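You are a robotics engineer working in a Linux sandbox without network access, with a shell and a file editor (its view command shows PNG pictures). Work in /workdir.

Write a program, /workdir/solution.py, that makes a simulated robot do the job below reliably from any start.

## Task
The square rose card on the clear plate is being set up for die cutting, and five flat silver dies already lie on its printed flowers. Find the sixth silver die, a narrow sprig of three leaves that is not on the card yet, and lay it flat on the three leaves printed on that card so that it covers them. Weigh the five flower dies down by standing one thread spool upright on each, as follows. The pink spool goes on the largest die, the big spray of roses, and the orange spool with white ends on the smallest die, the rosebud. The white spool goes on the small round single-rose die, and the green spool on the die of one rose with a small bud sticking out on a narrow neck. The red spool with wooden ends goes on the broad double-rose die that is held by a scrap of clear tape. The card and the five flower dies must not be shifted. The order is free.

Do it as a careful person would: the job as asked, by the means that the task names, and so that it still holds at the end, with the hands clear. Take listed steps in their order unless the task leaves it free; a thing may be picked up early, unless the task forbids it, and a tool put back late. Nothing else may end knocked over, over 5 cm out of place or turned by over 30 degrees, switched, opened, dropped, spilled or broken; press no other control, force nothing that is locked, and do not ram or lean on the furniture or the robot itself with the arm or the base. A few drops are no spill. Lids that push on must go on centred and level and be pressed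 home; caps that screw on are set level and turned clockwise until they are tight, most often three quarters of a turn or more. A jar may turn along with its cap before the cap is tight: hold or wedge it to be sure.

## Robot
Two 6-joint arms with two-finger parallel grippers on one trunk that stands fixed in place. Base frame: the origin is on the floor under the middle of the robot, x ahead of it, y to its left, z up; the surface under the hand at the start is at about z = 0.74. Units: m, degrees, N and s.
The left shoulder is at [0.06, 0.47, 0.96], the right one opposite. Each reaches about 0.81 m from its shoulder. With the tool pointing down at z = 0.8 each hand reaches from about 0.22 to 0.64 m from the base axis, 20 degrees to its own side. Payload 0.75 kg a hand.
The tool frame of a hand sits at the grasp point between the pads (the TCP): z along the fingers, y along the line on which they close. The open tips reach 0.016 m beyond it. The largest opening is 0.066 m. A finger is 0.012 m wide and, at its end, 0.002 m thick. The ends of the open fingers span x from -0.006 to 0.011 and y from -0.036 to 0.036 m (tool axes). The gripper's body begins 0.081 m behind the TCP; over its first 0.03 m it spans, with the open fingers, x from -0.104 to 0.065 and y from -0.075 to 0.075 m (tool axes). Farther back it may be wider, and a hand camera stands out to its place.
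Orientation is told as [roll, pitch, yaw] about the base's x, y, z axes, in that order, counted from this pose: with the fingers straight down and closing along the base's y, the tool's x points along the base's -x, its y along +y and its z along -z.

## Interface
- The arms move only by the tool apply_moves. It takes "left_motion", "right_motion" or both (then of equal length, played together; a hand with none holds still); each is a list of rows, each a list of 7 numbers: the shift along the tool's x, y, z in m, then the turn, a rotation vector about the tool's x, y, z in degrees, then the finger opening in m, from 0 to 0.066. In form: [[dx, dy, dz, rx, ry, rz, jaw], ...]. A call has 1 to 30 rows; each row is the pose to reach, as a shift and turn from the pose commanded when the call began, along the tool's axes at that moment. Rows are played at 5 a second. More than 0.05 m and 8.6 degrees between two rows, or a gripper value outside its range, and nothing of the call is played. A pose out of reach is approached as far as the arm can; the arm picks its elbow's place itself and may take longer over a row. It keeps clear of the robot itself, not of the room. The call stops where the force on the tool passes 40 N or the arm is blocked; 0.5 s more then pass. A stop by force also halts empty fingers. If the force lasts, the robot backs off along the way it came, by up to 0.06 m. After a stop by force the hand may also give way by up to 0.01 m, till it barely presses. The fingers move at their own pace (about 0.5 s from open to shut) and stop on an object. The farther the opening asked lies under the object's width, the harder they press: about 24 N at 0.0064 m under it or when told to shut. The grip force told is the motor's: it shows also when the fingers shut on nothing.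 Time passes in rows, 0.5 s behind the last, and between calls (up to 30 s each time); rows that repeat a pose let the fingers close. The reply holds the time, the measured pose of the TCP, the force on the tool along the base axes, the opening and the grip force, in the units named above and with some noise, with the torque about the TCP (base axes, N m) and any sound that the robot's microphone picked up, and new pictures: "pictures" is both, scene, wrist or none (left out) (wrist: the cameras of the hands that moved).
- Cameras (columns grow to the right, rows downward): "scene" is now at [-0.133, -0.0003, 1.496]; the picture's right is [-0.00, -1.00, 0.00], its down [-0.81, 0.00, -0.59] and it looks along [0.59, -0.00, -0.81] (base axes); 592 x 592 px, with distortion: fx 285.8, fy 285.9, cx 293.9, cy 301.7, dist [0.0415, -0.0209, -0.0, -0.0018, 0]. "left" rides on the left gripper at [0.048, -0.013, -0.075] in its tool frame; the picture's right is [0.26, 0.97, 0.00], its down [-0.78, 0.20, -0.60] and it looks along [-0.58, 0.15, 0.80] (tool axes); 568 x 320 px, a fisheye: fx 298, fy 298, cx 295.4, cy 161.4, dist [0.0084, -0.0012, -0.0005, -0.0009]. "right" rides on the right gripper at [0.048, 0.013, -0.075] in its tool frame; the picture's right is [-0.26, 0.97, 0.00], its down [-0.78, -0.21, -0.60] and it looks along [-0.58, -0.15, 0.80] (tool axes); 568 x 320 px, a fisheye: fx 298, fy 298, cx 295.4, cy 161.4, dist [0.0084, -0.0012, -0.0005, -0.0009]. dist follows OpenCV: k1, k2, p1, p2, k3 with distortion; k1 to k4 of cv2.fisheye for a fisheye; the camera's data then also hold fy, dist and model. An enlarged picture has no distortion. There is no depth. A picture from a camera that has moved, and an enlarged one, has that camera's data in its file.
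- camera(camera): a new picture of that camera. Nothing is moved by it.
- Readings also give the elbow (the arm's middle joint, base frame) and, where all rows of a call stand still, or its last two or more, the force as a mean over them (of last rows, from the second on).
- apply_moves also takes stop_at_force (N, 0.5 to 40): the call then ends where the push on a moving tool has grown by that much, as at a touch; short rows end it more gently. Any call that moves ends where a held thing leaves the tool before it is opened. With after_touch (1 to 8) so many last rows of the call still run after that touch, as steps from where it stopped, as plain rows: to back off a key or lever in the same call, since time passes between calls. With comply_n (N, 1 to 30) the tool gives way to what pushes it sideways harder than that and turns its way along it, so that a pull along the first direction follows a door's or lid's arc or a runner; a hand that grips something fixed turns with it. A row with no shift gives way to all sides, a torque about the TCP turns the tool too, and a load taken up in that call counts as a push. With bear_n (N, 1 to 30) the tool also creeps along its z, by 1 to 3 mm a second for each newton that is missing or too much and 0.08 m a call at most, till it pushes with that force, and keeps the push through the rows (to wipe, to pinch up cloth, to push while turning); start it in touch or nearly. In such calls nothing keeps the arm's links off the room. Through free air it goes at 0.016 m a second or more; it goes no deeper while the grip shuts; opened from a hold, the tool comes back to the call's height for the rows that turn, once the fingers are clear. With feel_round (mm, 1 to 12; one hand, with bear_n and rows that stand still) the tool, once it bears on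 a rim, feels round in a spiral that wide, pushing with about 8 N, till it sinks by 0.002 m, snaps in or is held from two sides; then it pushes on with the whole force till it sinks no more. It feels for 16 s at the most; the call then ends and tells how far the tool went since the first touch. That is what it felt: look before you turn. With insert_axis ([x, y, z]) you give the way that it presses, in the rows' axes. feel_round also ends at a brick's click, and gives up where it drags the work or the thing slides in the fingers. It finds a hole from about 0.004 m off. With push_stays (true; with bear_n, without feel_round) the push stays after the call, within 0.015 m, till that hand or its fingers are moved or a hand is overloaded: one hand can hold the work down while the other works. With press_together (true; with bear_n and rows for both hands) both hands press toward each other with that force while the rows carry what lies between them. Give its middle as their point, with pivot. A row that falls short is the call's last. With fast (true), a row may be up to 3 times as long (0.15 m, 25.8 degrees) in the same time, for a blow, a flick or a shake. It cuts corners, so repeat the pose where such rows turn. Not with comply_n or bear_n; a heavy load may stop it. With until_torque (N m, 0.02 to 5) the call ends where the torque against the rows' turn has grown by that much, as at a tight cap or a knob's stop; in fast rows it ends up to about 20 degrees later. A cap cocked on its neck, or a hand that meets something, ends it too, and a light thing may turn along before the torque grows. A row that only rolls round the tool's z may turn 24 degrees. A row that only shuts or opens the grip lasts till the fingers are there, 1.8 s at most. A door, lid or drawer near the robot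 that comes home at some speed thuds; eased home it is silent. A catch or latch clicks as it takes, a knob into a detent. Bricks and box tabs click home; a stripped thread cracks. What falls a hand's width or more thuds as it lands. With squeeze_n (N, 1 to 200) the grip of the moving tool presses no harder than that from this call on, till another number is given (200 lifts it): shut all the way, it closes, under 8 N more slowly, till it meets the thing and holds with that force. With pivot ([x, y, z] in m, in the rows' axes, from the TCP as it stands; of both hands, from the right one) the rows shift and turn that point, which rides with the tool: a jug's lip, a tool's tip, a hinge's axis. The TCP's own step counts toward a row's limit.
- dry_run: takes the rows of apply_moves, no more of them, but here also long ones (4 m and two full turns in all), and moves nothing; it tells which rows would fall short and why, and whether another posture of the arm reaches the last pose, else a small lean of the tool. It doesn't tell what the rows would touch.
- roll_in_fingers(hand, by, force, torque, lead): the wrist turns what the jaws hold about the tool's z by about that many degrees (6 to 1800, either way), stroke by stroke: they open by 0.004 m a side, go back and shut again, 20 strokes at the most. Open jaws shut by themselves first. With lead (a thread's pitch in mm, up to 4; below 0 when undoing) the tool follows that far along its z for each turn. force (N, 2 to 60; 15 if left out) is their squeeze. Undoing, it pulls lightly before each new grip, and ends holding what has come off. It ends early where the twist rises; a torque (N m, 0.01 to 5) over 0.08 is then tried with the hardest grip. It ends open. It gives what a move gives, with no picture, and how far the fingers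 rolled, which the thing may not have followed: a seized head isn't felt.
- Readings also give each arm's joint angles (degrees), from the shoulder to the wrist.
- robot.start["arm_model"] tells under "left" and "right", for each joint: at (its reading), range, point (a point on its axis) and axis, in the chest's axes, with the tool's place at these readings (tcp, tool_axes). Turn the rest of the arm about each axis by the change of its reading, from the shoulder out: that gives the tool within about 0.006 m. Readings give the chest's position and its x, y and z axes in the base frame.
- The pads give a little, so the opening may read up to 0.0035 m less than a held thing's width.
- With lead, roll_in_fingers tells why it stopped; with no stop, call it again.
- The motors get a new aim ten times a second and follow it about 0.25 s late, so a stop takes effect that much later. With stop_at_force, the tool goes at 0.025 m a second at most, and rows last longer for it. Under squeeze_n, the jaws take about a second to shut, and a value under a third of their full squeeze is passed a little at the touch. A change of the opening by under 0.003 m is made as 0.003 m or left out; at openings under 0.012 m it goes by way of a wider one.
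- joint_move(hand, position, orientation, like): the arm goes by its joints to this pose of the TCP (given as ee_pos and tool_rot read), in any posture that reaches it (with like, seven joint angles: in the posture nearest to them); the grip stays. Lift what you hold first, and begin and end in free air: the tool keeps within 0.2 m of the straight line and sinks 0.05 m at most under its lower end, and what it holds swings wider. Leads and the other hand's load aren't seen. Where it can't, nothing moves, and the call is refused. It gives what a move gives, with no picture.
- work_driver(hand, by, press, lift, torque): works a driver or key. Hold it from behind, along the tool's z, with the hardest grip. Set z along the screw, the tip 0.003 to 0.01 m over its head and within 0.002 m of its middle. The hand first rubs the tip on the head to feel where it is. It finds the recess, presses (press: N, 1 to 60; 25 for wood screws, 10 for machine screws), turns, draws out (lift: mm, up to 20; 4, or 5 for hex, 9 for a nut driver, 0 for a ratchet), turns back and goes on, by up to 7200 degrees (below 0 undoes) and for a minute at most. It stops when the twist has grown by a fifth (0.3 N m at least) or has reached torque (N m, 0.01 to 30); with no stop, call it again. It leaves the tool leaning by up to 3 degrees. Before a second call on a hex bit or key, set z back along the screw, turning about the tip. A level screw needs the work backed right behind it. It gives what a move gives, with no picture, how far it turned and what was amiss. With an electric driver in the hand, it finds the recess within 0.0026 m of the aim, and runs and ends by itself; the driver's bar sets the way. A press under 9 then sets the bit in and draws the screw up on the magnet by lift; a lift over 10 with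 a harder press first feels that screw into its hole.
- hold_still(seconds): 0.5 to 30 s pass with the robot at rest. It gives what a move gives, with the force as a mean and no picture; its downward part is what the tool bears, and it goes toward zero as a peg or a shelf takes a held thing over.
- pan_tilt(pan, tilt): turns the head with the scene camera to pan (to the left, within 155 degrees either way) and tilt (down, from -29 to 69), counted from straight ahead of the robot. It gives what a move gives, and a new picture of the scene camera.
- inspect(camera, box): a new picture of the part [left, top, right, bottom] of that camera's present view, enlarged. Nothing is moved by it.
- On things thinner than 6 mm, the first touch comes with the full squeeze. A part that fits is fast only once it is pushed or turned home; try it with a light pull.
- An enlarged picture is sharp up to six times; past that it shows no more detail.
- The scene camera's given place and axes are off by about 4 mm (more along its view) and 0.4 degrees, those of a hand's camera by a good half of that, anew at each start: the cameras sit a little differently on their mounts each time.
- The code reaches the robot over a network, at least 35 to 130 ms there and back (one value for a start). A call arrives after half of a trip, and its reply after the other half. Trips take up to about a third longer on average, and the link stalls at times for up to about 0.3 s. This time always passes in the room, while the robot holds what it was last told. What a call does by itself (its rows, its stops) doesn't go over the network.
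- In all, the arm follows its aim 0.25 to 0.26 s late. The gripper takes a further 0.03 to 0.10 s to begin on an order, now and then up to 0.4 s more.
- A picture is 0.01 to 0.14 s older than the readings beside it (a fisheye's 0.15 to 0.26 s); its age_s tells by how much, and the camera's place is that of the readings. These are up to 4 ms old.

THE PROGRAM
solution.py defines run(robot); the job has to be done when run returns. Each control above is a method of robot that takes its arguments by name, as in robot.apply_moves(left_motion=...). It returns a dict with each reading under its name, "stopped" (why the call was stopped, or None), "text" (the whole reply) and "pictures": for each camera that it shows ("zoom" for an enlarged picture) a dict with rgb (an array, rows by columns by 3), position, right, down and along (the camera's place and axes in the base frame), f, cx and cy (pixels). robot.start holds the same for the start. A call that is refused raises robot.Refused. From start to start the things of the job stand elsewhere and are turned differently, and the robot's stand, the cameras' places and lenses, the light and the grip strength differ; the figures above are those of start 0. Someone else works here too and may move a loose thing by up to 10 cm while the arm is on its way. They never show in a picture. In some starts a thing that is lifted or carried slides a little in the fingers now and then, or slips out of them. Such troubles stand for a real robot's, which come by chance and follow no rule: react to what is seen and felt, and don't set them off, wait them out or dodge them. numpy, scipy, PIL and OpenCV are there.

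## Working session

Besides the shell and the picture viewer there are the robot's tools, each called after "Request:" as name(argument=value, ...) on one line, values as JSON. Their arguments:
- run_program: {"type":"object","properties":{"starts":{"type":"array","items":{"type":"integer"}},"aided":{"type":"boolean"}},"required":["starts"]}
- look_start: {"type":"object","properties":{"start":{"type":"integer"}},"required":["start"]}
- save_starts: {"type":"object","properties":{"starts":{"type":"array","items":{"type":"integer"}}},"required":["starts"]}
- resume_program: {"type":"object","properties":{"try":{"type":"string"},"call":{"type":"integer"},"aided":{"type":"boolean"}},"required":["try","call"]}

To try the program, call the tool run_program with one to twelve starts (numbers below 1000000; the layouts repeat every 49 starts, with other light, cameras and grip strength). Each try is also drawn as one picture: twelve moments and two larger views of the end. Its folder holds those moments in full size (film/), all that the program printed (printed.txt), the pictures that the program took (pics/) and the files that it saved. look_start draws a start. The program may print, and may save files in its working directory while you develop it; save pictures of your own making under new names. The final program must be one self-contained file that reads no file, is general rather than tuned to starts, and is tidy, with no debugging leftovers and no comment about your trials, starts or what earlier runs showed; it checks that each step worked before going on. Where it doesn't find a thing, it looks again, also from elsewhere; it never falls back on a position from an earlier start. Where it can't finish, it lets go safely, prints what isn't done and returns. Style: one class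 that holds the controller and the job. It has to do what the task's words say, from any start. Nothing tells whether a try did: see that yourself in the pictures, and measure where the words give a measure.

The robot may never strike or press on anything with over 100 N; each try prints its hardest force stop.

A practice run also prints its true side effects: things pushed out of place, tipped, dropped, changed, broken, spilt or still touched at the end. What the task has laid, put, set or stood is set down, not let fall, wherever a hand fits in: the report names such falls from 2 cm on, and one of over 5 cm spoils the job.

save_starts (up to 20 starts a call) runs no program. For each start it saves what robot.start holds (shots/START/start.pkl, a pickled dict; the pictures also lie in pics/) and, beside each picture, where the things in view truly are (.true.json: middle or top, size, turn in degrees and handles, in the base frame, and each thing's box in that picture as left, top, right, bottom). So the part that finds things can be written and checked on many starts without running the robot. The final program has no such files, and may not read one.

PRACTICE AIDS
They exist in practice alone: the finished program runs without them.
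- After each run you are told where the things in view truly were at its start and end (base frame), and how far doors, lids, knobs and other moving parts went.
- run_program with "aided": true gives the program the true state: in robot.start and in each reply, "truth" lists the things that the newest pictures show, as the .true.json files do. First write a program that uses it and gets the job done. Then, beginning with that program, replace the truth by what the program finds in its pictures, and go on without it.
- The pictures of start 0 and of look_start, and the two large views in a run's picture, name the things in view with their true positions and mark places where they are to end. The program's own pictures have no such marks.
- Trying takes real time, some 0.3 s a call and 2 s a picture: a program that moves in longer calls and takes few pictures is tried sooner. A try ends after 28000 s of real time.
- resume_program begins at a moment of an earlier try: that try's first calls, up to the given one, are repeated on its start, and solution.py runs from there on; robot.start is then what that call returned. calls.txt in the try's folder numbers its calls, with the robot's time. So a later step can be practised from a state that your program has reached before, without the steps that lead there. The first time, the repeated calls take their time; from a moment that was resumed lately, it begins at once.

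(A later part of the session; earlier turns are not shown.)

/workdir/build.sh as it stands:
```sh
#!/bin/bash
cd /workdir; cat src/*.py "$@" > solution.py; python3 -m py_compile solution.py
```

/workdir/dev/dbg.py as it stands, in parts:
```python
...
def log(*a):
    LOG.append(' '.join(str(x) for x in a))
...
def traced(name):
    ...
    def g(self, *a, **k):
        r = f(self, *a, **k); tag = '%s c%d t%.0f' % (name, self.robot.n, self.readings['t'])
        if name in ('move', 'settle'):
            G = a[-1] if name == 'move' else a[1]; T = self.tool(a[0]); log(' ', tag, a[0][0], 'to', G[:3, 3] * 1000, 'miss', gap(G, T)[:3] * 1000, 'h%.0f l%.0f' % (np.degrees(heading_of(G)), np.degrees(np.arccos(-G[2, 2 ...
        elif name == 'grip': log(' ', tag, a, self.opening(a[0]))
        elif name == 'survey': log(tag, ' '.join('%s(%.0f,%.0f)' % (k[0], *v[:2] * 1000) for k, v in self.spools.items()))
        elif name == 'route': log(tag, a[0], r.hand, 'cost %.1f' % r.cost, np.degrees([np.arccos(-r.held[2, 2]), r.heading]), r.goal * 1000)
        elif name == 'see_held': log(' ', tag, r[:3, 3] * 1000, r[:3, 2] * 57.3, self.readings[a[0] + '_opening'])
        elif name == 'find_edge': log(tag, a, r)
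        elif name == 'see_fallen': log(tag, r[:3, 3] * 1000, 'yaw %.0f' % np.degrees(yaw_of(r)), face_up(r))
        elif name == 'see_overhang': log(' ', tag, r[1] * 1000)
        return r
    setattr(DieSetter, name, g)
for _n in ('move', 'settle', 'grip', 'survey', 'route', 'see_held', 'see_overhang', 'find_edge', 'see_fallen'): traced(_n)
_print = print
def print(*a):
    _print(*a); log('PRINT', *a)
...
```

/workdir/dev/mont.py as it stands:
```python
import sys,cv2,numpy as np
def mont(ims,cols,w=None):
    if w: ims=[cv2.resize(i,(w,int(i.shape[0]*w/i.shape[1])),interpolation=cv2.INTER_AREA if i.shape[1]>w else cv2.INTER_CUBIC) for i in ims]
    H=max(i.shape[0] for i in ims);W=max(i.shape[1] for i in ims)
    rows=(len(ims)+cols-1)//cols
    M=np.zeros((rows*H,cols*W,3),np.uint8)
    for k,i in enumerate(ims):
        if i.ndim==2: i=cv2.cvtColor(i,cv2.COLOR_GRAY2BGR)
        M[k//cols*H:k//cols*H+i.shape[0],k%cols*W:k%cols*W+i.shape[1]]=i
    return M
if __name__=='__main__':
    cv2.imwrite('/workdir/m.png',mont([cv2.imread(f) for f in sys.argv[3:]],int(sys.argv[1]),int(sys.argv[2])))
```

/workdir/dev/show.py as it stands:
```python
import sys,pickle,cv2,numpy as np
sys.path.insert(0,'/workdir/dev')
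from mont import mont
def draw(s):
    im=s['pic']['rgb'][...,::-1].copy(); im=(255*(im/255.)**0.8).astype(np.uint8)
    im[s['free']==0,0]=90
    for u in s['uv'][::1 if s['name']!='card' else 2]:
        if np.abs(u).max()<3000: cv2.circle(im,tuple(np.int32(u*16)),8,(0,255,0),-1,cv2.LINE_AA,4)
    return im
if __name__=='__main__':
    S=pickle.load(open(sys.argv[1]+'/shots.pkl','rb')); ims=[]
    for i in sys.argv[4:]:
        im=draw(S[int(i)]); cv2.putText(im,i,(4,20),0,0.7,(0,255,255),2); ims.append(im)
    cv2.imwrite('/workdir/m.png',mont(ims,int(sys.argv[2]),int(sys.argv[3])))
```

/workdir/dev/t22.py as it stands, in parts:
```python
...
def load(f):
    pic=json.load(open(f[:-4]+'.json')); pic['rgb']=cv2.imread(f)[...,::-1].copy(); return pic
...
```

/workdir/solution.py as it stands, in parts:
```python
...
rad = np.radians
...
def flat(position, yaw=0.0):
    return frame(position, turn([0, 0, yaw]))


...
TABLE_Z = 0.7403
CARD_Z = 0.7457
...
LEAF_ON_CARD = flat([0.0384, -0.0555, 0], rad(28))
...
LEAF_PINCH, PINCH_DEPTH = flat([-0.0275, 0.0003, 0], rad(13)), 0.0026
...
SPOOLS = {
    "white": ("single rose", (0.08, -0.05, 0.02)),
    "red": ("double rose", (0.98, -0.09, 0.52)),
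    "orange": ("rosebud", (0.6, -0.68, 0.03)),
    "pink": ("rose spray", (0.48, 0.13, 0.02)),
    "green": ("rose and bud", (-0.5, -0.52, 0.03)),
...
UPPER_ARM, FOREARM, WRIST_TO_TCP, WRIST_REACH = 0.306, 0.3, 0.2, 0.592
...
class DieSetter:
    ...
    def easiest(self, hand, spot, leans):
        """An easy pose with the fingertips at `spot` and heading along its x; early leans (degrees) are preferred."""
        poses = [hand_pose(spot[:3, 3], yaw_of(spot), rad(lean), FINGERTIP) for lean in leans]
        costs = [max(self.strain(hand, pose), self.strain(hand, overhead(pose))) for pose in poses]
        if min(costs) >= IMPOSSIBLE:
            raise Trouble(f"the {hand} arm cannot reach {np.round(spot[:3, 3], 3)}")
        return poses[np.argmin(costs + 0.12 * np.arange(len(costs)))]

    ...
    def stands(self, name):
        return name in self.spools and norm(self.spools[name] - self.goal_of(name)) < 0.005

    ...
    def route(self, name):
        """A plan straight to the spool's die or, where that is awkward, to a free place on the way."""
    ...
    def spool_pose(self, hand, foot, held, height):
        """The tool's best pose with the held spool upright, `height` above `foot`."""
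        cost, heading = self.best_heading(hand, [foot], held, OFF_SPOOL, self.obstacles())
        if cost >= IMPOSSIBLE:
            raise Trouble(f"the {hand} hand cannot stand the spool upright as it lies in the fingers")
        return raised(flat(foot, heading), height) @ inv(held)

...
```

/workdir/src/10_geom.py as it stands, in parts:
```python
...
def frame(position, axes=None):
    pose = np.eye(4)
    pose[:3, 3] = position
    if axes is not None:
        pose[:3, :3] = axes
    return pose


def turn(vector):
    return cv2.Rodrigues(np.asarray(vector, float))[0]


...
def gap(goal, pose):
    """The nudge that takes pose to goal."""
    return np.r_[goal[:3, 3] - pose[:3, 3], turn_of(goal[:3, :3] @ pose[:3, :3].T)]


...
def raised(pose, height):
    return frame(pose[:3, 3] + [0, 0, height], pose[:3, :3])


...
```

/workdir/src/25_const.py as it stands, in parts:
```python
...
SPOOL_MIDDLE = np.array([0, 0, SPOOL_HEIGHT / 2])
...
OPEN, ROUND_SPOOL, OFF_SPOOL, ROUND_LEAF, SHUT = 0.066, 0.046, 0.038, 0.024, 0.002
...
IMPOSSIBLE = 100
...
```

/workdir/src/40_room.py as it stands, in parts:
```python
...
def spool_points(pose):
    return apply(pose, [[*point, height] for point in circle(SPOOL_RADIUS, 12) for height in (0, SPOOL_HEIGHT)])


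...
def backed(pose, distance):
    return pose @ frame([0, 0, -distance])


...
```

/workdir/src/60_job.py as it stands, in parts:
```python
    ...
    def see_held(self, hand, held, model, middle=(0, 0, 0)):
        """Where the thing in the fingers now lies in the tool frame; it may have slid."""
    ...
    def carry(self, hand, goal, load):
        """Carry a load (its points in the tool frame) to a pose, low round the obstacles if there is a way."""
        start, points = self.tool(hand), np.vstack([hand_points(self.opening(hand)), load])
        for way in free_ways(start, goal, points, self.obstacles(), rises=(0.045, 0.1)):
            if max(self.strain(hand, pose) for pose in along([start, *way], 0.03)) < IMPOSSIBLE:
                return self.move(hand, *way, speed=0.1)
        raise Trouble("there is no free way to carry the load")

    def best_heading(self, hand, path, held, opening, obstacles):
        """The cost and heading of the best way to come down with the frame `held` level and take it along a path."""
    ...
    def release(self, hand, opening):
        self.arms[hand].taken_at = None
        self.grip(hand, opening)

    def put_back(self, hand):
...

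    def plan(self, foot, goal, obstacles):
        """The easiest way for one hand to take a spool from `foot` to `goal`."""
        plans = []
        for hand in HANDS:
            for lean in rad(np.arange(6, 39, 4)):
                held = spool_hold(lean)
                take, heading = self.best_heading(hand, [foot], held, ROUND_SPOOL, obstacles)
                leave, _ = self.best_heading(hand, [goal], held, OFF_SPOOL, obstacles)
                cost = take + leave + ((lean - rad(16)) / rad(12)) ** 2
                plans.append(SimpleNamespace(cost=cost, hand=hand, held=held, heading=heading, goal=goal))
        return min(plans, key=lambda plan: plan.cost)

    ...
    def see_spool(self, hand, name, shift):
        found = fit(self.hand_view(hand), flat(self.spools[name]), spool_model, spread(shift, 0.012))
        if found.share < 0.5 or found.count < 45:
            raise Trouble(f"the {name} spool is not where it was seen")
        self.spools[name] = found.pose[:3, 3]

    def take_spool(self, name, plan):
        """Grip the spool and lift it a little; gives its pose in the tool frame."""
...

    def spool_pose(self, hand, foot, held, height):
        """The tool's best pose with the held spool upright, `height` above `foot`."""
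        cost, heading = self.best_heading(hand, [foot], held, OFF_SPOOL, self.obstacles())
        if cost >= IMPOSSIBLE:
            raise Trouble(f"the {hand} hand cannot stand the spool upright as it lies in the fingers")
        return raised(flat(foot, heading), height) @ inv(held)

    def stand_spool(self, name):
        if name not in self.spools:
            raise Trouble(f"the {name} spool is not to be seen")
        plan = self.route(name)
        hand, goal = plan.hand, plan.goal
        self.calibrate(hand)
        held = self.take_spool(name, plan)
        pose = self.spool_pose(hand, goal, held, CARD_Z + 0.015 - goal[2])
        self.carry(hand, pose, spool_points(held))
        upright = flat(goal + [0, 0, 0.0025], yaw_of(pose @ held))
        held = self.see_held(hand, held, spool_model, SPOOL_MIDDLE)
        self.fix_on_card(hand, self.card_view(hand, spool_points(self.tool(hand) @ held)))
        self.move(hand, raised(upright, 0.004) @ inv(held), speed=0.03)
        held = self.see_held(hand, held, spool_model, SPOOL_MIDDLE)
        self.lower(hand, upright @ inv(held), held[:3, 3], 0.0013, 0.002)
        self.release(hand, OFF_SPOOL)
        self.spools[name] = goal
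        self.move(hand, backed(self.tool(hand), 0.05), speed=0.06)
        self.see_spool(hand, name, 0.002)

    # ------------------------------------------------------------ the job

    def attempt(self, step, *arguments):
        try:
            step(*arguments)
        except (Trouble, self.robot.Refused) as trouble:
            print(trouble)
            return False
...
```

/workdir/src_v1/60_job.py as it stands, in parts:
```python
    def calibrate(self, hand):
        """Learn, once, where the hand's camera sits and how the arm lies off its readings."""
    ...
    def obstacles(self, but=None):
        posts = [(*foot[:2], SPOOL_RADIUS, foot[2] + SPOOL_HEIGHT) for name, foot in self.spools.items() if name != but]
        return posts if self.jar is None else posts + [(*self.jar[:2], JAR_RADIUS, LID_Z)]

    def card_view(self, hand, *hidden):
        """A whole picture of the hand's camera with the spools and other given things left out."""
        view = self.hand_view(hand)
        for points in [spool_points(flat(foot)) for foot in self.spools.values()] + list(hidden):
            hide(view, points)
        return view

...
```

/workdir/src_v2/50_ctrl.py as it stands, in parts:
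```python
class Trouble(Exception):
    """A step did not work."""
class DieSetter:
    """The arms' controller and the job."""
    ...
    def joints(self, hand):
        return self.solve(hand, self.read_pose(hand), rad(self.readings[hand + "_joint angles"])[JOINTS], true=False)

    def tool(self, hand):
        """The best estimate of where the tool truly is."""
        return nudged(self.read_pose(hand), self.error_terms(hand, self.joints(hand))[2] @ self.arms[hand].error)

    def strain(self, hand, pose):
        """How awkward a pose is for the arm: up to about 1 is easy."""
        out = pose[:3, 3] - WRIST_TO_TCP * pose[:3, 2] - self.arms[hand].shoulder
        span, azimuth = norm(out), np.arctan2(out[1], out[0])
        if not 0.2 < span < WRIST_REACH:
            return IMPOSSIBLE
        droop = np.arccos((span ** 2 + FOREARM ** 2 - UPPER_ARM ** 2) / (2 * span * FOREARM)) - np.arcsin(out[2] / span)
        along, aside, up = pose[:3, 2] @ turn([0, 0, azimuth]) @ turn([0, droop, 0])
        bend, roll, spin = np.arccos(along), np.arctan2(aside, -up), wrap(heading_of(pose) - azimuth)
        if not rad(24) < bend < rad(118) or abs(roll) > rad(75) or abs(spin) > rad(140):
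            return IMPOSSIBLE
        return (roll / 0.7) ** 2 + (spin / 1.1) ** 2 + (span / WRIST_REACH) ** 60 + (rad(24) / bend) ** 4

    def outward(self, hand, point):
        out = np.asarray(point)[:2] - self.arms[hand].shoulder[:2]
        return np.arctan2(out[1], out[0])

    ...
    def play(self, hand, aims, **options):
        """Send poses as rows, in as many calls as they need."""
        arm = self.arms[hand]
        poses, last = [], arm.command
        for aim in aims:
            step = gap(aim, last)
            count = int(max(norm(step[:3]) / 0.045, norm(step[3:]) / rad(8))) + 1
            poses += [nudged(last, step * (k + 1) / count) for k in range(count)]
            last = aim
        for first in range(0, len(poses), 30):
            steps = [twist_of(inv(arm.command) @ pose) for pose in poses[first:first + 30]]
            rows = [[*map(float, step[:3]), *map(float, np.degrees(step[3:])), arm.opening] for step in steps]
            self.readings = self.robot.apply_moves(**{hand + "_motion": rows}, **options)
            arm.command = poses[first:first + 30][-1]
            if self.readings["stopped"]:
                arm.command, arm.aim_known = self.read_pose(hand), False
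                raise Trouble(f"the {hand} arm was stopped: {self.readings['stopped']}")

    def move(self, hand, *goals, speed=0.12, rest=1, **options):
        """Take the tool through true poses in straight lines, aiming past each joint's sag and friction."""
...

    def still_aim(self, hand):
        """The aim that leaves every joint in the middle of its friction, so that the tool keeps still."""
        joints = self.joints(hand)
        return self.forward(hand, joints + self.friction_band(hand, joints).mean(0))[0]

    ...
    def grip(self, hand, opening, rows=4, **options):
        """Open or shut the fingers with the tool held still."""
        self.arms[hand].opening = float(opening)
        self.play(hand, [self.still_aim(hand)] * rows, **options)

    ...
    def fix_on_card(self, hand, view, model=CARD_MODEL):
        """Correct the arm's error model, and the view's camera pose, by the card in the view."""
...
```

```bash
cd /workdir && python - <<'EOF'
import re
p='src/50_ctrl.py'; s=open(p).read()
s=s.replace("""        return (roll / 0.7) ** 2 + (spin / 1.1) ** 2 + (span / WRIST_REACH) ** 60 + (rad(24) / bend) ** 4
""","""        stretch = 0.13 / (1 - (span / (UPPER_ARM + FOREARM)) ** 2)
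        return (roll / 0.7) ** 2 + (spin / 1.1) ** 2 + stretch ** 2 + (rad(24) / bend) ** 4
""")
open(p,'w').write(s)
EOF
cat > dev/t16.py <<'EOF'
import sys,glob,json; sys.path[:0]=['/workdir','/workdir/dev']
from solution import *
import builtins
class R: pass
def elbow(j,hand,P):
    return np.degrees(2*np.arccos(norm(P[:3,3]-0.2*P[:3,2]-j.arms[hand].shoulder)/0.606))
for n in map(int,sys.argv[1:]) if sys.argv[1:] else range(49):
    r=R(); r.start=pickle.load(open(f'shots/{n}/start.pkl','rb')); r.n=0; j=DieSetter(r)
    T=json.load(open(glob.glob(f'shots/{n}/pics/*scene.true.json')[0])); T=T if isinstance(T,list) else T['things']
    pr=np.array([t for t in T if t['name'].startswith('leaves')][0]['top']); c=pr+[-0.0364,0.0568,0]; c[2]=CARD_Z; j.card=flat(c,rad(-2)); j.jar=pr+[-0.005,-0.194,0]
    S=[np.r_[t['centre'][:2],TABLE_Z] for t in T if t['name']=='thread spool']; j.spools=dict(zip(['pink','green','red','white','orange'],S)); o=[]; t0=time.time()
    goal=j.card@LEAF_ON_CARD; P=j.easiest('right',goal@LEAF_PINCH,range(22,40,2))
    for k in SPOOLS:
        while not j.stands(k):
            p=j.route(k); j.spools.pop(k); G=j.spool_pose(p.hand,p.goal,p.held,0); o.append('%s%s%4.1f l%2.0f e%2.0f'%(k[0].upper(),p.hand[0],p.cost,np.degrees(np.arccos(-p.held[2,2])),elbow(j,p.hand,G))); j.spools[k]=p.goal
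    builtins.print(n,c[:2]*1000,'leaf l%.0f e%.0f'%(np.degrees(np.arccos(-P[2,2])),elbow(j,'right',P)),'|'.join(o))
EOF
./build.sh dev/dbg.py; time python dev/t16.py 0 1 2 3 4 5 6 8 11 15 21 25 28 30 34 35 43 46 47
```

```text
0 [488.6   0.8] leaf l22 e61 Wl 7.1 l30 e35|Rl 3.6 l18 e39|Or 1.7 l14 e46|Pl 3.0 l14 e46|Gr 1.8 l10 e52
1 [488.6 -49.2] leaf l22 e72 Wl 1.2 l10 e82|Wr 1.5 l22 e48|Rr 5.9 l26 e40|Or 1.2 l14 e60|Pl 3.9 l22 e42|Gr 1.8 l10 e66
2 [438.6   0.8] leaf l22 e73 Wr 3.8 l26 e55|Rl 3.6 l18 e56|Or 1.6 l14 e60|Pl 3.4 l10 e54|Gr 3.2 l14 e69
3 [488.6  50.8] leaf l24 e49 Wl 3.5 l22 e40|Rl 1.9 l14 e47|Or 2.1 l22 e42|Pl 2.4 l10 e55|Gr 2.6 l14 e41
4 [438.6 -49.2] leaf l22 e83 Wl 1.7 l10 e60|Wr 1.8 l14 e52|Rl 2.9 l22 e46|Or 2.1 l10 e68|Pl 4.1 l18 e49|Gr 2.8 l10 e77
5 [488.6   0.8] leaf l22 e61 Wl 6.8 l30 e35|Rl 3.5 l18 e39|Or 1.4 l18 e52|Pl 3.1 l14 e46|Gr 1.8 l10 e52
6 [488.6   0.8] leaf l22 e60 Wl 6.7 l30 e35|Rl 3.2 l18 e39|Or 1.6 l14 e46|Pl 2.5 l14 e46|Gr 1.7 l14 e58
8 [538.6  50.8] leaf l32 e45 Wl 7.9 l34 e41|Rl 3.3 l22 e42|Or 4.6 l30 e38|Pl 3.0 l14 e46|Gl 2.5 l22 e44
11 [438.6  50.8] leaf l22 e60 Wl 3.5 l14 e43|Rl 4.2 l14 e63|Or 2.6 l18 e51|Pl 4.6 l14 e73|Gl 2.5 l14 e59
15 [538.6 -49.2] leaf l22 e58 Wl 1.1 l14 e67|Wr 3.8 l26 e35|Rl 9.2 l38 e36|Or 1.3 l18 e50|Pl 6.2 l30 e39|Gr 1.8 l10 e52
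21 [538.6  50.8] leaf l32 e45 Wl 7.4 l30 e33|Rl 3.3 l22 e43|Or 4.7 l30 e38|Pl 2.8 l14 e46|Gl 2.5 l22 e44
25 [538.6 -49.2] leaf l22 e58 Wl 1.4 l14 e67|Wr 3.7 l26 e35|Rl 9.1 l38 e36|Or 1.8 l14 e43|Pl 6.0 l30 e39|Gr 1.5 l14 e59
28 [538.6 -49.2] leaf l22 e58 Wl 1.1 l14 e56|Wr 4.3 l26 e35|Rl 9.6 l38 e36|Or 2.0 l14 e43|Pr 3.0 l26 e51|Gr 1.5 l14 e59
30 [538.6  50.8] leaf l32 e45 Wl 6.6 l30 e33|Rl 3.8 l22 e42|Or 5.0 l30 e38|Pl 3.1 l14 e46|Gr 3.6 l22 e40
34 [538.6  50.8] leaf l32 e45 Wl 6.9 l30 e33|Rl 3.5 l22 e42|Or 4.6 l30 e38|Pl 2.6 l14 e46|Gr 3.5 l22 e40
35 [488.6 -49.2] leaf l22 e72 Wl 1.3 l10 e53|Wr 1.9 l18 e41|Rl 5.0 l26 e35|Or 1.3 l10 e54|Pr 2.0 l18 e52|Gr 2.4 l10 e66
43 [488.6 -49.2] leaf l22 e72 Wl 1.2 l10 e60|Wr 2.3 l18 e41|Rl 5.0 l26 e35|Or 1.0 l14 e60|Pr 2.2 l22 e55|Gr 1.7 l10 e66
46 [538.6  50.8] leaf l32 e45 Wl 7.4 l34 e41|Rl 3.1 l22 e43|Ol 4.7 l30 e41|Pl 2.7 l14 e46|Gl 3.4 l26 e50
47 [488.6 -49.2] leaf l22 e72 Wl 1.9 l10 e91|Wr 1.8 l22 e48|Rl 4.9 l26 e35|Or 1.0 l14 e60|Pl 4.0 l22 e42|Gr 1.7 l10 e66
real	0m57.057s
user	0m53.454s
sys	0m0.170s
```

```bash
cd /workdir && python - <<'EOF'
p='src/50_ctrl.py'; s=open(p).read()
s=s.replace('''    def still_aim(self, hand):''','''    def slope(self, hand, point, height):
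        """The shift from a point to `height` up the slope on which no joint has to turn back to come down."""
        return height * np.array([*-0.45 * turn([0, 0, self.outward(hand, point)])[:2, 0], 1])

    def ease_in(self, hand, goal, held):
        """Bring the tool's point `held` down its slope to the goal by small steps, with no trim at the end."""
        for _ in range(14):
            miss = gap(goal @ frame(held), self.tool(hand) @ frame(held))[:3]
            if miss[2] > -0.001:
                break
            self.play(hand, [frame(miss * min(0.8, 0.002 / -miss[2])) @ self.arms[hand].command] * 2)
        return norm(miss)

    def still_aim(self, hand):''')
open(p,'w').write(s)
p='src/60_job.py'; s=open(p).read()
s=s.replace('''        self.arms[hand].taken_at = None
        self.grip(hand, opening)
''','''        arm = self.arms[hand]
        arm.taken_at, arm.opening = None, float(opening)
        self.play(hand, [arm.command] * 4)
''')
s=s.replace('''                leave, _ = self.best_heading(hand, [goal], held, OFF_SPOOL, obstacles)
''','''                leave, _ = self.best_heading(hand, self.way_down(hand, goal), held, OFF_SPOOL, obstacles)
''')
s=s.replace('''    def plan(self, foot, goal, obstacles):''','''    def way_down(self, hand, goal):
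        return [goal + self.slope(hand, goal, CARD_Z + 0.019 - goal[2]), goal]

    def plan(self, foot, goal, obstacles):''')
a=s.index('    def spool_pose('); b=s.index('    # ------------------------------------------------------------ the job')
s=s[:a]+'''    def stand_spool(self, name):
        if name not in self.spools:
            raise Trouble(f"the {name} spool is not to be seen")
        plan = self.route(name)
        hand, goal = plan.hand, plan.goal
        self.calibrate(hand)
        held = self.take_spool(name, plan)
        cost, heading = self.best_heading(hand, self.way_down(hand, goal), held, OFF_SPOOL, self.obstacles())
        if cost >= IMPOSSIBLE:
            raise Trouble(f"the {hand} hand cannot stand the spool upright as it lies in the fingers")
        self.carry(hand, flat(self.way_down(hand, goal)[0], heading) @ inv(held), spool_points(held))
        for _ in range(3):
            held = self.see_held(hand, held, spool_model, SPOOL_MIDDLE)
            self.fix_on_card(hand, self.card_view(hand, spool_points(self.tool(hand) @ held)))
            self.move(hand, flat(goal + self.slope(hand, goal, 0.011), heading) @ inv(held), speed=0.03)
            held = self.see_held(hand, held, spool_model, SPOOL_MIDDLE)
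            if self.ease_in(hand, flat(goal + [0, 0, 0.0025], heading) @ inv(held), held[:3, 3]) < 0.004:
                break
            self.move(hand, raised(self.tool(hand), 0.016), speed=0.04)
        else:
            raise Trouble(f"the {name} spool does not come down on its place")
        self.release(hand, OFF_SPOOL)
        self.spools[name] = goal
        self.move(hand, backed(self.tool(hand), 0.05), speed=0.06)
        self.see_spool(hand, name, 0.002)

'''+s[b:]
open(p,'w').write(s)
p='dev/dbg.py'; s=open(p).read()
s=s.replace("elif name == 'grip':","elif name == 'ease_in': log(' ', tag, 'miss', gap(a[1] @ frame(a[2]), self.tool(a[0]) @ frame(a[2]))[:3] * 1000, 'elbow %.0f' % np.degrees(self.joints(a[0])[2]))\n        elif name in ('grip', 'release'):")
s=s.replace("for _n in ('move',","for _n in ('ease_in', 'release', 'move',")
open(p,'w').write(s)
EOF
cat > dev/fin.py <<'EOF'
import sys,re,glob,numpy as np
# final errors from the TRUE lines of aided logs
for d in sys.argv[1:]:
    L=open(d+'/log.txt').read().splitlines()
    print('==',d,'calls',len(open(d+'/calls.txt').read().splitlines()), open(d+'/calls.txt').read().splitlines()[-1].split()[1],'s')
    for l in L:
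        if any(k in l for k in ('PRINT','STOPPED','SOUND','ease_in')) or ('TRUE' in l and 'die' in l and 'leaf' not in l) or ('TRUE' in l and ('card' in l or 'lid' in l)): print('  ',l.strip()[:150])
EOF
./build.sh dev/dbg.py
```

```text
(no output)
```

Request:
run_program(starts=[15,21,6], aided=true)

```text
start 15: the program ran to its end; ended at 514 s after 329 calls; force stops 0; side effects: none; picture: runs/035_start15/film.png
truly, at the start (base frame, m): leaf trio die middle [0.571, -0.301, 0.837], turned -90.0 degrees; leaves printed on the pink topper top [0.575, -0.106, 0.746], turned -92.0 degrees; thread spool middle [0.397, 0.192, 0.762], turned 112.0 degrees; rose spray die middle [0.52, -0.029, 0.746], turned -92.0 degrees; thread spool middle [0.367, -0.222, 0.762], turned 9.0 degrees; rose and bud die middle [0.494, -0.088, 0.746], turned -92.0 degrees; thread spool middle [0.367, 0.071, 0.762], turned -94.0 degrees; double rose die middle [0.578, -0.007, 0.746], turned -92.0 degrees; thread spool middle [0.482, 0.156, 0.762], turned 138.0 degrees; single rose die middle [0.59, -0.064, 0.746], turned -92.0 degrees; thread spool middle [0.353, -0.064, 0.762], turned -140.0 degrees; rosebud die middle [0.542, -0.098, 0.746], turned -92.0 degrees; brown non-stick liner middle [0.524, -0.016, 0.74], turned -90.0 degrees; scored cutting plate middle [0.518, -0.049, 0.744], turned -91.0 degrees; pink rose topper card middle [0.539, -0.049, 0.746], turned -92.0 degrees; pink silicone mat middle [0.558, -0.038, 0.741], turned -90.0 degrees
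truly, at the end (base frame, m): leaf trio die middle [0.554, -0.301, 0.837], turned -77.0 degrees; leaves printed on the pink topper top [0.575, -0.106, 0.746], turned -92.0 degrees; thread spool middle [0.517, -0.026, 0.768], turned 164.0 degrees; rose spray die middle [0.52, -0.029, 0.746], turned -92.0 degrees; thread spool middle [0.492, -0.092, 0.768], turned -8.0 degrees; rose and bud die middle [0.494, -0.088, 0.746], turned -92.0 degrees; thread spool middle [0.577, -0.002, 0.768], turned -133.0 degrees; double rose die middle [0.578, -0.007, 0.746], turned -92.0 degrees; thread spool middle [0.589, -0.065, 0.768], turned 51.0 degrees; single rose die middle [0.59, -0.065, 0.746], turned -92.0 degrees; thread spool middle [0.541, -0.095, 0.768], turned -155.0 degrees; rosebud die middle [0.542, -0.098, 0.746], turned -92.0 degrees; frosted plastic shim middle [0.391, 0.374, 0.74], turned -52.0 degrees; bead jar lid middle [0.57, -0.3, 0.829], turned -90.0 degrees; bead jar middle [0.57, -0.3, 0.786], turned -90.0 degrees; smooth top plate middle [0.415, 0.655, 0.742], turned -2.0 degrees
there is no free way to carry the load
there is no free way to carry the load
there is no free way to carry the load
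there is no free way to carry the load
there is no free way to carry the load
there is no free way to carry the load
the white spool is not where it was seen
Not done: the leaf die is not on its print

start 21: the program ran to its end; ended at 486 s after 304 calls; force stops 0; side effects: none; picture: runs/035_start21/film.png
truly, at the start (base frame, m): leaf trio die middle [0.571, -0.201, 0.837], turned -90.0 degrees; leaves printed on the pink topper top [0.575, -0.006, 0.746], turned -92.0 degrees; thread spool middle [0.36, 0.264, 0.762], turned -132.0 degrees; rose spray die middle [0.52, 0.071, 0.746], turned -92.0 degrees; thread spool middle [0.356, -0.016, 0.762], turned 44.0 degrees; rose and bud die middle [0.494, 0.012, 0.746], turned -92.0 degrees; thread spool middle [0.382, 0.143, 0.762], turned 88.0 degrees; double rose die middle [0.578, 0.093, 0.746], turned -92.0 degrees; thread spool middle [0.421, 0.297, 0.762], turned -159.0 degrees; single rose die middle [0.59, 0.036, 0.746], turned -92.0 degrees; thread spool middle [0.368, 0.041, 0.762], turned 113.0 degrees; rosebud die middle [0.542, 0.002, 0.746], turned -92.0 degrees; brown non-stick liner middle [0.524, 0.084, 0.74], turned -90.0 degrees; scored cutting plate middle [0.518, 0.051, 0.744], turned -91.0 degrees; pink rose topper card middle [0.539, 0.051, 0.746], turned -92.0 degrees; pink silicone mat middle [0.558, 0.062, 0.741], turned -90.0 degrees
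truly, at the end (base frame, m): leaf trio die middle [0.553, -0.205, 0.837], turned -84.0 degrees; thread spool middle [0.515, 0.071, 0.768], turned -100.0 degrees; rose spray die middle [0.52, 0.071, 0.746], turned -92.0 degrees; thread spool middle [0.493, 0.008, 0.768], turned 76.0 degrees; rose and bud die middle [0.494, 0.012, 0.746], turned -92.0 degrees; thread spool middle [0.577, 0.094, 0.768], turned 138.0 degrees; double rose die middle [0.578, 0.093, 0.746], turned -92.0 degrees; thread spool middle [0.587, 0.037, 0.768], turned -111.0 degrees; single rose die middle [0.589, 0.035, 0.746], turned -92.0 degrees; thread spool middle [0.538, 0.007, 0.768], turned 80.0 degrees; rosebud die middle [0.541, 0.003, 0.746], turned -92.0 degrees; frosted plastic shim middle [0.391, 0.474, 0.74], turned -52.0 degrees; bead jar lid middle [0.57, -0.2, 0.829], turned -89.0 degrees; bead jar middle [0.57, -0.2, 0.786], turned -89.0 degrees; clear grid ruler middle [0.635, 0.424, 0.741], turned 23.0 degrees; brown non-stick liner middle [0.524, 0.084, 0.74], turned -90.0 degrees
truly, parts that move: lamp switch turns from -9 (shut) to 9 (open) degrees: 9 at the start, 9 to 9 on the way, 9 at the end
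there is no free way to carry the load
there is no free way to carry the load
there is no free way to carry the load
there is no free way to carry the load
there is no free way to carry the load
there is no free way to carry the load
the white spool is not where it was seen
Not done: the leaf die is not on its print

start 6: the program ran to its end; ended at 486 s after 304 calls; force stops 0; side effects: none; picture: runs/035_start6/film.png
truly, at the start (base frame, m): leaf trio die middle [0.521, -0.251, 0.837], turned -90.0 degrees; leaves printed on the pink topper top [0.525, -0.056, 0.746], turned -92.0 degrees; thread spool middle [0.322, 0.175, 0.762], turned -95.0 degrees; rose spray die middle [0.47, 0.021, 0.746], turned -92.0 degrees; thread spool middle [0.333, -0.134, 0.762], turned 92.0 degrees; rose and bud die middle [0.444, -0.038, 0.746], turned -92.0 degrees; thread spool middle [0.315, 0.113, 0.762], turned -155.0 degrees; double rose die middle [0.528, 0.043, 0.746], turned -92.0 degrees; thread spool middle [0.401, 0.232, 0.762], turned -82.0 degrees; single rose die middle [0.54, -0.014, 0.746], turned -92.0 degrees; thread spool middle [0.306, -0.06, 0.762], turned -43.0 degrees; rosebud die middle [0.492, -0.048, 0.746], turned -92.0 degrees; bead jar lid middle [0.52, -0.25, 0.829], turned -90.0 degrees; lamp head middle [0.627, 0.163, 1.196], turned to -0.0 degrees (shut 0.0, open 60.0); bead jar middle [0.52, -0.25, 0.786], turned -90.0 degrees; brown non-stick liner middle [0.474, 0.034, 0.74], turned -90.0 degrees
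truly, at the end (base frame, m): leaf trio die middle [0.5, -0.261, 0.837], turned -79.0 degrees; leaves printed on the pink topper top [0.525, -0.056, 0.746], turned -92.0 degrees; thread spool middle [0.467, 0.023, 0.768], turned -55.0 degrees; rose spray die middle [0.47, 0.021, 0.746], turned -92.0 degrees; thread spool middle [0.442, -0.042, 0.768], turned 70.0 degrees; rose and bud die middle [0.444, -0.038, 0.746], turned -92.0 degrees; thread spool middle [0.528, 0.046, 0.768], turned -110.0 degrees; double rose die middle [0.528, 0.043, 0.746], turned -92.0 degrees; thread spool middle [0.538, -0.012, 0.768], turned -33.0 degrees; single rose die middle [0.54, -0.014, 0.746], turned -92.0 degrees; thread spool middle [0.491, -0.044, 0.768], turned -73.0 degrees; rosebud die middle [0.492, -0.048, 0.746], turned -92.0 degrees; frosted plastic shim middle [0.341, 0.424, 0.74], turned -52.0 degrees; bead jar lid middle [0.52, -0.25, 0.829], turned -90.0 degrees; bead jar middle [0.52, -0.25, 0.786], turned -90.0 degrees; clear grid ruler middle [0.585, 0.374, 0.741], turned 23.0 degrees
truly, parts that move: lamp head turns from 0 (shut) to 60 (open) degrees: -0 at the start, -0 to -0 on the way, -0 at the end; lamp switch turns from -9 (shut) to 9 (open) degrees: 9 at the start, 9 to 9 on the way, 9 at the end
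there is no free way to carry the load
there is no free way to carry the load
there is no free way to carry the load
there is no free way to carry the load
there is no free way to carry the load
there is no free way to carry the load
the orange spool is not where it was seen
Not done: the leaf die is not on its print
```

```bash
cd /workdir && python dev/fin.py runs/035_* | grep -v "free way"; sed -n 1,75p runs/035_start6/log.txt | cut -c1-170
```

```text
== runs/035_start15 calls 329 514.3 s
   TRUE bead jar lid (0.569, -0.301, 0.829, -90.0, 1)
   ease_in c191 t323 miss [-0.   0.9 -0.9] elbow 79
   PRINT the white spool is not where it was seen
   ease_in c223 t368 miss [1.2 1.4 0.4] elbow 49
   TRUE single rose die (0.59, -0.065, 0.746, -92.0, 0)
   ease_in c250 t408 miss [ 0.  -1.4 -0.3] elbow 44
   ease_in c275 t440 miss [ 0.6  0.6 -0.3] elbow 58
   ease_in c299 t474 miss [-1.9 -0.6 -0.4] elbow 50
   ease_in c324 t506 miss [-0.4 -0.1 -0.7] elbow 66
   PRINT Not done: the leaf die is not on its print
== runs/035_start21 calls 304 486.3 s
   TRUE bead jar lid (0.568, -0.201, 0.829, -90.0, 1)
   TRUE bead jar lid (0.57, -0.2, 0.829, -89.0, 0)
   PRINT the white spool is not where it was seen
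   ease_in c196 t340 miss [-0.5 -0.7 -0.2] elbow 51
   TRUE single rose die (0.589, 0.035, 0.746, -92.0, 0)
   ease_in c222 t375 miss [ 0.1 -0.3  1.1] elbow 53
   ease_in c246 t408 miss [ 1.6 -0.3 -0.8] elbow 49
   TRUE rosebud die (0.541, 0.003, 0.746, -92.0, 0)
   ease_in c273 t445 miss [ 1.2  0.  -0.4] elbow 59
   ease_in c298 t478 miss [-0.8 -0.2  1. ] elbow 54
   PRINT Not done: the leaf die is not on its print
== runs/035_start6 calls 304 486.5 s
   ease_in c196 t334 miss [ 0.3 -0.3  0.7] elbow 44
   ease_in c221 t369 miss [-0.3 -0.4 -1. ] elbow 46
   PRINT the orange spool is not where it was seen
   ease_in c252 t414 miss [ 1.5  0.6 -0.3] elbow 60
   ease_in c276 t446 miss [ 0.3 -0.4 -0.6] elbow 54
   ease_in c299 t478 miss [ 0.8  1.  -0.6] elbow 66
   PRINT Not done: the leaf die is not on its print
  move c1 t1 r to [ 318.3 -155.9 1044.1] miss [-0.1 -0.2  0.1] h-0 l1
  move c3 t4 r to [ 320.  -366.5 1000. ] miss [-0.5  0.1 -3.8] h31 l0
  move c4 t6 l to [ 325.4  140.2 1038.8] miss [0. 0. 0.] h-0 l1
  move c6 t9 l to [ 320.   366.7 1000. ] miss [-0.8  0.6 -1.1] h-31 l0
   #0 card 0.82 n1074 d [-3.3 -0.9  2.2] [-0.3 -0.4  1. ] at [486.7  -0.8 747.9] yaw -2.0 tilt 0.5
survey c10 t9 w(399,229) r(314,111) o(306,-62) p(321,173) g(332,-136)
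   #9 leaf 0.93 n243 d [-0.4  0.1 -0.7] [ 0.5  0.1 -1.6] at [ 520.4 -252.9  835.3] yaw 28.4 tilt 0.5
  move c12 t23 r to [452.2 -38.7 886.7] miss [ 0.1  0.8 -0. ] h48 l20
  grip c13 t24 ('right', 0.03) 0.03
   #17 other 1.00 n84 d [-1.3  2.5  2.5] [ 0.  -0.1 -0.1] at [451.5 -36.8 884.3] yaw -132.1 tilt 160.0
  grip c15 t26 ('right', 0.066) 0.066
   #18 other 1.00 n84 d [-1.5  2.4  3.1] [ 0.  -0.1 -0.2] at [451.3 -37.1 882.4] yaw -132.0 tilt 160.1
   #19 card 0.85 n852 d [3.9 7.6 2.7] [ 1.3 -1.2 -3.5] at [490.8   6.7 748.4] yaw -5.5 tilt 1.7
  move c18 t29 r to [431.3 -23.9 849.6] miss [ 1.6 -0.8 -0.5] h23 l30
   #20 card 0.84 n779 d [-2.4  3.4  0.9] [0.7 0.1 0.3] at [484.4   2.7 746.6] yaw -1.7 tilt 0.7
  move c20 t33 r to [ 499.6 -264.2  908.1] miss [-0.3 -1.   1.2] h28 l10
   #21 leaf 0.90 n236 d [ 2.8 -1.1  0.5] [-0.   0.2  0.1] at [ 523.4 -252.6  835.7] yaw 28.5 tilt 0.2
   #22 lid 0.64 n77 d [-0.1  0.2  0.3] [-0.  0. -0.] at [ 522.3 -251.4  836. ] yaw -0.0 tilt 0.1
  see_overhang c21 t33 [-0.4  1.5  0.3]
  move c22 t36 r to [ 564.1 -229.9  872.4] miss [-0.4 -0.   1.1] h29 l15
  grip c23 t37 ('right', 0.002) 0.0029
   #23 leaf 0.75 n76 d [ 1.   1.2 -0.5] [0.1 0.1 0.7] at [ 523.6 -251.1  835.2] yaw 29.3 tilt 0.1
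  move c25 t40 r to [ 564.  -227.9  851.8] miss [ 0.8 -1.5 -0.6] h29 l15
   #24 leaf 0.67 n87 d [ 0.3  0.4 -0.4] [0.1 0.1 0. ] at [ 523.7 -250.6  834.8] yaw 29.3 tilt 0.1
  settle c28 t42 r to [ 564.1 -227.3  851.4] miss [-0.5 -0.4 -0.1] h29 l15
      TRUE leaf trio die (0.504, -0.259, 0.837, -86.0, 0)
  move c29 t45 r to [ 549.7 -235.4  851.4] miss [-0.4  0.6  0.7] h29 l15
  move c30 t48 r to [ 564.1 -227.3  881.4] miss [0.7 0.1 0.5] h29 l15
  move c31 t50 r to [ 492.6 -268.   907.6] miss [-2.   2.   1.7] h29 l10
   #25 leaf 0.89 n232 d [-7.3 -0.3  1.2] [-0.   0.1  2.9] at [ 507.1 -260.3  836. ] yaw 32.2 tilt 0.1
   #26 lid 0.67 n80 d [ 0.1 -0.3  0.2] [-0.   0.1 -0. ] at [ 522.2 -251.6  836.1] yaw -0.0 tilt 0.1
  see_overhang c32 t50 [17.4 -0.7  0.2]
  move c33 t53 r to [ 484.9 -273.4  877.9] miss [ 0.9  0.7 -0.3] h45 l22
   #27 leaf 0.85 n224 d [ 0.3  1.  -0.7] [-0.   0.4  0.2] at [ 506.8 -259.3  835.3] yaw 32.4 tilt 0.4
  move c35 t55 r to [ 484.7 -272.4  857.2] miss [0.8 2.7 2.2] h45 l22
   #28 leaf 0.77 n203 d [ 0.1 -0.1 -0.3] [0.1 0.5 0.1] at [ 506.9 -259.3  834.9] yaw 32.5 tilt 0.5
  settle c39 t59 r to [ 484.9 -272.5  855.8] miss [-0.7 -0.6  0.4] h46 l22
  move c40 t60 r to [ 484.9 -272.5  851.8] miss [0.4 0.1 2.3] h46 l22
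  settle c43 t64 r to [ 484.9 -272.5  851.8] miss [ 0.2 -0.4 -0.8] h46 l22
      TRUE leaf trio die (0.503, -0.259, 0.837, -85.0, 1)
  grip c44 t66 ('right', 0) 0.012
      TRUE leaf trio die (0.503, -0.26, 0.849, -85.0, 1)
  move c45 t68 r to [ 483.3 -274.1  864.4] miss [-0.5 -0.1 -0.3] h46 l22
   #29 leaf 0.74 n118 d [-0.4  0.8  0.1] [ 0.9 -0.4  1.1] at [ 505.8 -260.8  847.2] yaw 33.3 tilt 0.9
   #30 leaf 0.74 n117 d [-0.4  0.8  0.1] [ 1.  -0.4  1.1] at [ 505.8 -260.8  847.2] yaw 33.3 tilt 1.0
  see_held c46 t68 [-16.5  -6.4  25.5] [-20.8  -0.7 -53.4] 0.012
      TRUE leaf trio die (0.435, -0.19, 0.848, -93.0, 1)
  move c47 t71 r to [ 413.6 -201.6  864.7] miss [0.3 0.2 1. ] h38 l21
      TRUE leaf trio die (0.434, -0.191, 0.775, -93.0, 1)
  move c48 t73 r to [ 413.6 -201.6  793.4] miss [1.1 0.7 2.1] h38 l21
PRINT there is no free way to carry the load
      TRUE leaf trio die (0.434, -0.19, 0.774, -93.0, 1)
  grip c49 t75 ('right', 0) 0.012
      TRUE leaf trio die (0.504, -0.259, 0.848, -85.0, 1)
  move c50 t78 r to [ 484.6 -272.2  867.6] miss [-0.2  0.1  3.8] h45 l22
      TRUE leaf trio die (0.503, -0.259, 0.837, -86.0, 1)
  move c51 t80 r to [ 484.6 -272.2  854.6] miss [0.6 0.1 1.8] h45 l22
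      TRUE leaf trio die (0.503, -0.259, 0.837, -86.0, 0)
  release c52 t81 ('right', 0.026000000000000002) 0.026
  move c53 t84 r to [ 320.  -366.5 1000. ] miss [-1.1  1.3 -2.9] h31 l0
survey c55 t84 w(399,229) r(314,111) o(306,-62) p(321,173) g(332,-136)
   #36 leaf 0.92 n242 d [-0.6 -0.5 -0.8] [ 0.6  0.4 -2.1] at [ 502.6 -260.7  835.2] yaw 32.9 tilt 0.7
   #37 leaf 0.41 n107 d [ 0.1 -0.3  0.2] [-0.1 -0.1  3.6] at [219.3 -59.6 836.2] yaw -91.4 tilt 0.2
  move c57 t95 r to [ 482.7 -273.6  908. ] miss [ 0.1 -0.9 -1.8] h33 l10
   #44 leaf 0.87 n229 d [ 2.7 -1.5  0.8] [-0.   0.2 -0.1] at [ 505.7 -260.5  836. ] yaw 32.9 tilt 0.2
   #45 lid 0.72 n86 d [ 0.4 -0.2  0.1] [-0.   0.1 -0. ] at [ 522.1 -251.8  836.1] yaw -0.0 tilt 0.1
  see_overhang c58 t95 [18.6 -1.6  0.1]
  move c59 t98 r to [ 483.7 -273.9  877.9] miss [-0.1  1.2  0.6] h46 l22
   #46 leaf 0.85 n223 d [ 0.2  0.7 -0.7] [-0.1  0.4  0.1] at [ 505.4 -259.9  835.3] yaw 33.0 tilt 0.4
  move c61 t100 r to [ 483.5 -273.3  857.2] miss [0.6 0.9 1.8] h46 l22
   #47 leaf 0.78 n205 d [ 0.6  0.7 -0.2] [0.1 0.5 0.4] at [ 505.5 -259.   835.1] yaw 33.3 tilt 0.5
  settle c63 t102 r to [ 483.6 -272.5  856. ] miss [0.6 0.1 0.8] h46 l22
  move c64 t104 r to [ 483.6 -272.5  852. ] miss [0.3 0.7 0.8] h46 l22
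  settle c64 t104 r to [ 483.6 -272.5  852. ] miss [0.3 0.7 0.8] h46 l22
      TRUE leaf trio die (0.503, -0.259, 0.837, -85.0, 0)
```

```bash
cd /workdir && sed -n '/def push_leaf/,/def off_lid/p' src_v2/60_job.py | head -40; for r in 019_start15 019_start3 019_start4 019_start5 020_start6 020_start7 020_start8 020_start9 035_start15 035_start21; do echo == $r; grep -m 3 "see_overhang" runs/$r/log.txt; awk '/see_overhang/{n++} n==1' runs/$r/log.txt | grep "settle\|move\|TRUE" | sed -n 3,8p | cut -c1-120; done
```

```text
    def push_leaf(self, hand, leaf, lid):
        """Slide the die back over the lid's edge, by its far tip, till that tip is nearly flush with the lid."""
        pusher = inv(leaf) @ self.easiest(hand, leaf @ frame(LEAF_TIP + [0.006, 0, -0.0025]), (8, 15, 0, 22, 30))
        self.move(hand, raised(leaf @ pusher, 0.02))
        self.grip(hand, 0.002, rows=5)
        leaf, _ = self.see_leaf(hand, leaf)
        self.move(hand, leaf @ pusher, speed=0.03)
        leaf, _ = self.see_leaf(hand, leaf, 0.001)
        self.settle(hand, leaf @ pusher, 0.001, 0.001)
        slide = LEAF_TIP[0] - lid[0] - LID_RADIUS - 0.001
        self.move(hand, leaf @ frame([-0.0045 - slide, 0, 0]) @ pusher, speed=0.012)
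        self.move(hand, leaf @ frame([-slide, 0, 0.004]) @ pusher, raised(leaf @ pusher, 0.03), speed=0.04)
        return leaf @ frame([-slide, 0, 0])

    def take_leaf(self, hand, leaf, pincher):
        """Make the die overhang, pinch it and lift it; gives its pose in the tool frame."""
        leaf, lid = self.see_overhang(hand, leaf, 0.005, 0.06)
        for _ in range(3):
            if lid[0] < 0.008:
                leaf, lid = self.see_overhang(hand, self.push_leaf(hand, leaf, lid), 0.003, 0.1)
        if lid[0] < 0.006:
            raise Trouble("the leaf die does not overhang the lid enough")
        self.arms[hand].opening = 0.024
        for height in (0.02, 0.005):
            self.move(hand, raised(leaf @ pincher, height), speed=0.06)
            leaf, _ = self.see_leaf(hand, leaf, 0.0012)
        self.lower(hand, leaf @ pincher, FINGERTIP, 0.001, 0.001)
        held = self.shut_on(hand, leaf, 12)
        self.move(hand, leaf @ frame([-0.004, 0, 0.012]) @ pincher, speed=0.03)
        return self.see_held(hand, held, LEAF_MODEL)

    def leaf_pose(self, held, height):
        """The tool's pose with the die level over the print, and die and fingertips `height` above the card."""
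        pose = self.card @ LEAF_ON_CARD @ inv(held)
        return raised(pose, max(CARD_Z - apply(pose, FINGERTIP)[2], 0) + height)

    def lay_leaf(self):
        leaf, goal = self.find_leaf(), self.card @ LEAF_ON_CARD
        hand = min(HANDS, key=lambda hand: norm(leaf[:3, 3] - self.arms[hand].shoulder))
        self.calibrate(hand)
== 019_start15
  see_overhang c51 t68 [-0.6  2.1 -0.1]
  settle c60 t80 r to [ 604.  -278.6  850.8] miss [-0.7  0.  -0.2] h29 l8
      TRUE leaf trio die (0.561, -0.306, 0.837, -92.0, 0)
  move c61 t83 r to [ 590.5 -286.1  850.8] miss [0.8 0.5 3.1] h29 l8
  move c62 t86 r to [ 604.  -278.6  880.8] miss [-0.   0.5 -1.7] h29 l8
  move c63 t88 r to [ 546.4 -311.2  922.5] miss [0.9 0.  2.3] h29 l10
  move c65 t90 r to [ 320.  -366.6 1000. ] miss [1.3 0.5 0.7] h31 l0
== 019_start3
== 019_start4
== 019_start5
== 020_start6
  see_overhang c21 t26 [-0.4  1.5  0.3]
  see_overhang c33 t44 [8.8 1.4 0. ]
  settle c29 t36 r to [ 566.1 -226.9  851.1] miss [-0.7  0.5  0.6] h29 l8
      TRUE leaf trio die (0.513, -0.255, 0.837, -90.0, 0)
  move c30 t39 r to [ 552.6 -234.4  851.1] miss [-0.5  0.3  1.1] h29 l8
  move c31 t42 r to [ 566.1 -226.9  881.1] miss [ 0.1 -0.1 -0.1] h29 l8
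  move c32 t44 r to [ 493.3 -268.   908. ] miss [ 0.3  0.1 -1.4] h29 l10
== 020_start7
  see_overhang c21 t26 [-0.3  1.5  0.2]
  see_overhang c30 t40 [10.2  1.6 -0.4]
  settle c26 t32 r to [ 517.6 -221.2  850.9] miss [ 0.6  0.1 -0.8] h29 l8
      TRUE leaf trio die (0.462, -0.256, 0.837, -92.0, 0)
  move c27 t35 r to [ 504.2 -228.8  850.9] miss [0.  0.2 1.9] h29 l8
      TRUE leaf trio die (0.461, -0.256, 0.837, -92.0, 0)
  move c28 t38 r to [ 517.6 -221.2  880.9] miss [0.4 0.6 0.9] h29 l8
  move c29 t40 r to [ 445.2 -262.7  907.8] miss [-0.8 -0.9 -0. ] h29 l10
== 020_start8
  see_overhang c21 t26 [-0.4  1.6  0.2]
  see_overhang c30 t40 [10.5  1.6 -0.2]
  settle c26 t32 r to [ 612.4 -173.7  852.4] miss [0.2 0.  0.9] h30 l22
      TRUE leaf trio die (0.56, -0.207, 0.837, -88.0, 1)
      TRUE bead jar lid (0.569, -0.201, 0.829, -90.0, 1)
  move c27 t35 r to [ 598.9 -181.4  852.4] miss [ 0.3 -0.   2.1] h30 l22
      TRUE leaf trio die (0.561, -0.206, 0.837, -88.0, 0)
  move c28 t38 r to [ 612.4 -173.7  882.4] miss [-0.2 -0.3 -0.2] h30 l22
== 020_start9
  see_overhang c21 t28 [-0.3  1.6  0.2]
  see_overhang c30 t42 [9.  1.6 0. ]
  settle c26 t34 r to [ 552.8 -222.2  851.7] miss [0.1 0.3 0.2] h29 l8
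      TRUE leaf trio die (0.513, -0.255, 0.837, -92.0, 0)
  move c27 t38 r to [ 539.4 -229.7  851.7] miss [-1.2  0.4  1.4] h29 l8
      TRUE leaf trio die (0.512, -0.255, 0.837, -92.0, 0)
  move c28 t40 r to [ 552.8 -222.2  881.7] miss [ 0.2 -0.5  0.6] h29 l8
  move c29 t42 r to [ 480.3 -263.4  908.5] miss [0.6 1.4 1.2] h29 l10
== 035_start15
  see_overhang c21 t32 [-0.4  1.6  0.3]
  see_overhang c34 t51 [11.5  1.4 -0.4]
  see_overhang c54 t89 [12.5 -5.2 -0.4]
  settle c30 t43 r to [ 601.6 -279.8  851.7] miss [-0.4 -0.7  0.4] h29 l15
      TRUE leaf trio die (0.559, -0.307, 0.837, -91.0, 1)
      TRUE bead jar lid (0.569, -0.301, 0.829, -90.0, 1)
  move c31 t46 r to [ 587.2 -287.8  851.7] miss [ 0.8 -0.8  2.2] h29 l15
      TRUE leaf trio die (0.56, -0.306, 0.837, -91.0, 0)
  move c32 t49 r to [ 601.6 -279.8  881.7] miss [ 0.2 -0.3 -0.1] h29 l15
== 035_start21
  see_overhang c21 t33 [-0.2  1.5  0. ]
  see_overhang c33 t51 [11.3 -0.4 -0.3]
  see_overhang c54 t91 [11.1  0.4  0.1]
      TRUE leaf trio die (0.57, -0.201, 0.837, -89.0, 0)
  settle c29 t43 r to [ 614.1 -179.7  851.4] miss [ 0.4 -0.7  0.5] h29 l30
      TRUE leaf trio die (0.558, -0.205, 0.837, -94.0, 1)
      TRUE bead jar lid (0.568, -0.201, 0.829, -90.0, 1)
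  move c30 t46 r to [ 599.9 -187.7  851.4] miss [-0.6 -0.4  1.6] h29 l30
      TRUE leaf trio die (0.559, -0.204, 0.837, -94.0, 0)
```

```bash
cd /workdir && python dev/show.py runs/035_start6 3 1500 21 23 24 25 28 29
```

```text
(no output)
```

View /workdir/m.png

```text
read_image /workdir/m.png failed: ret.returncode=1, ret.stderr=b'convert: the picture is 4500x3000 pixels; each side may be at most 4096\n'
```

```bash
cd /workdir && python dev/show.py runs/035_start6 3 480 21 23 24 25 28 29
```

```text
(no output)
```

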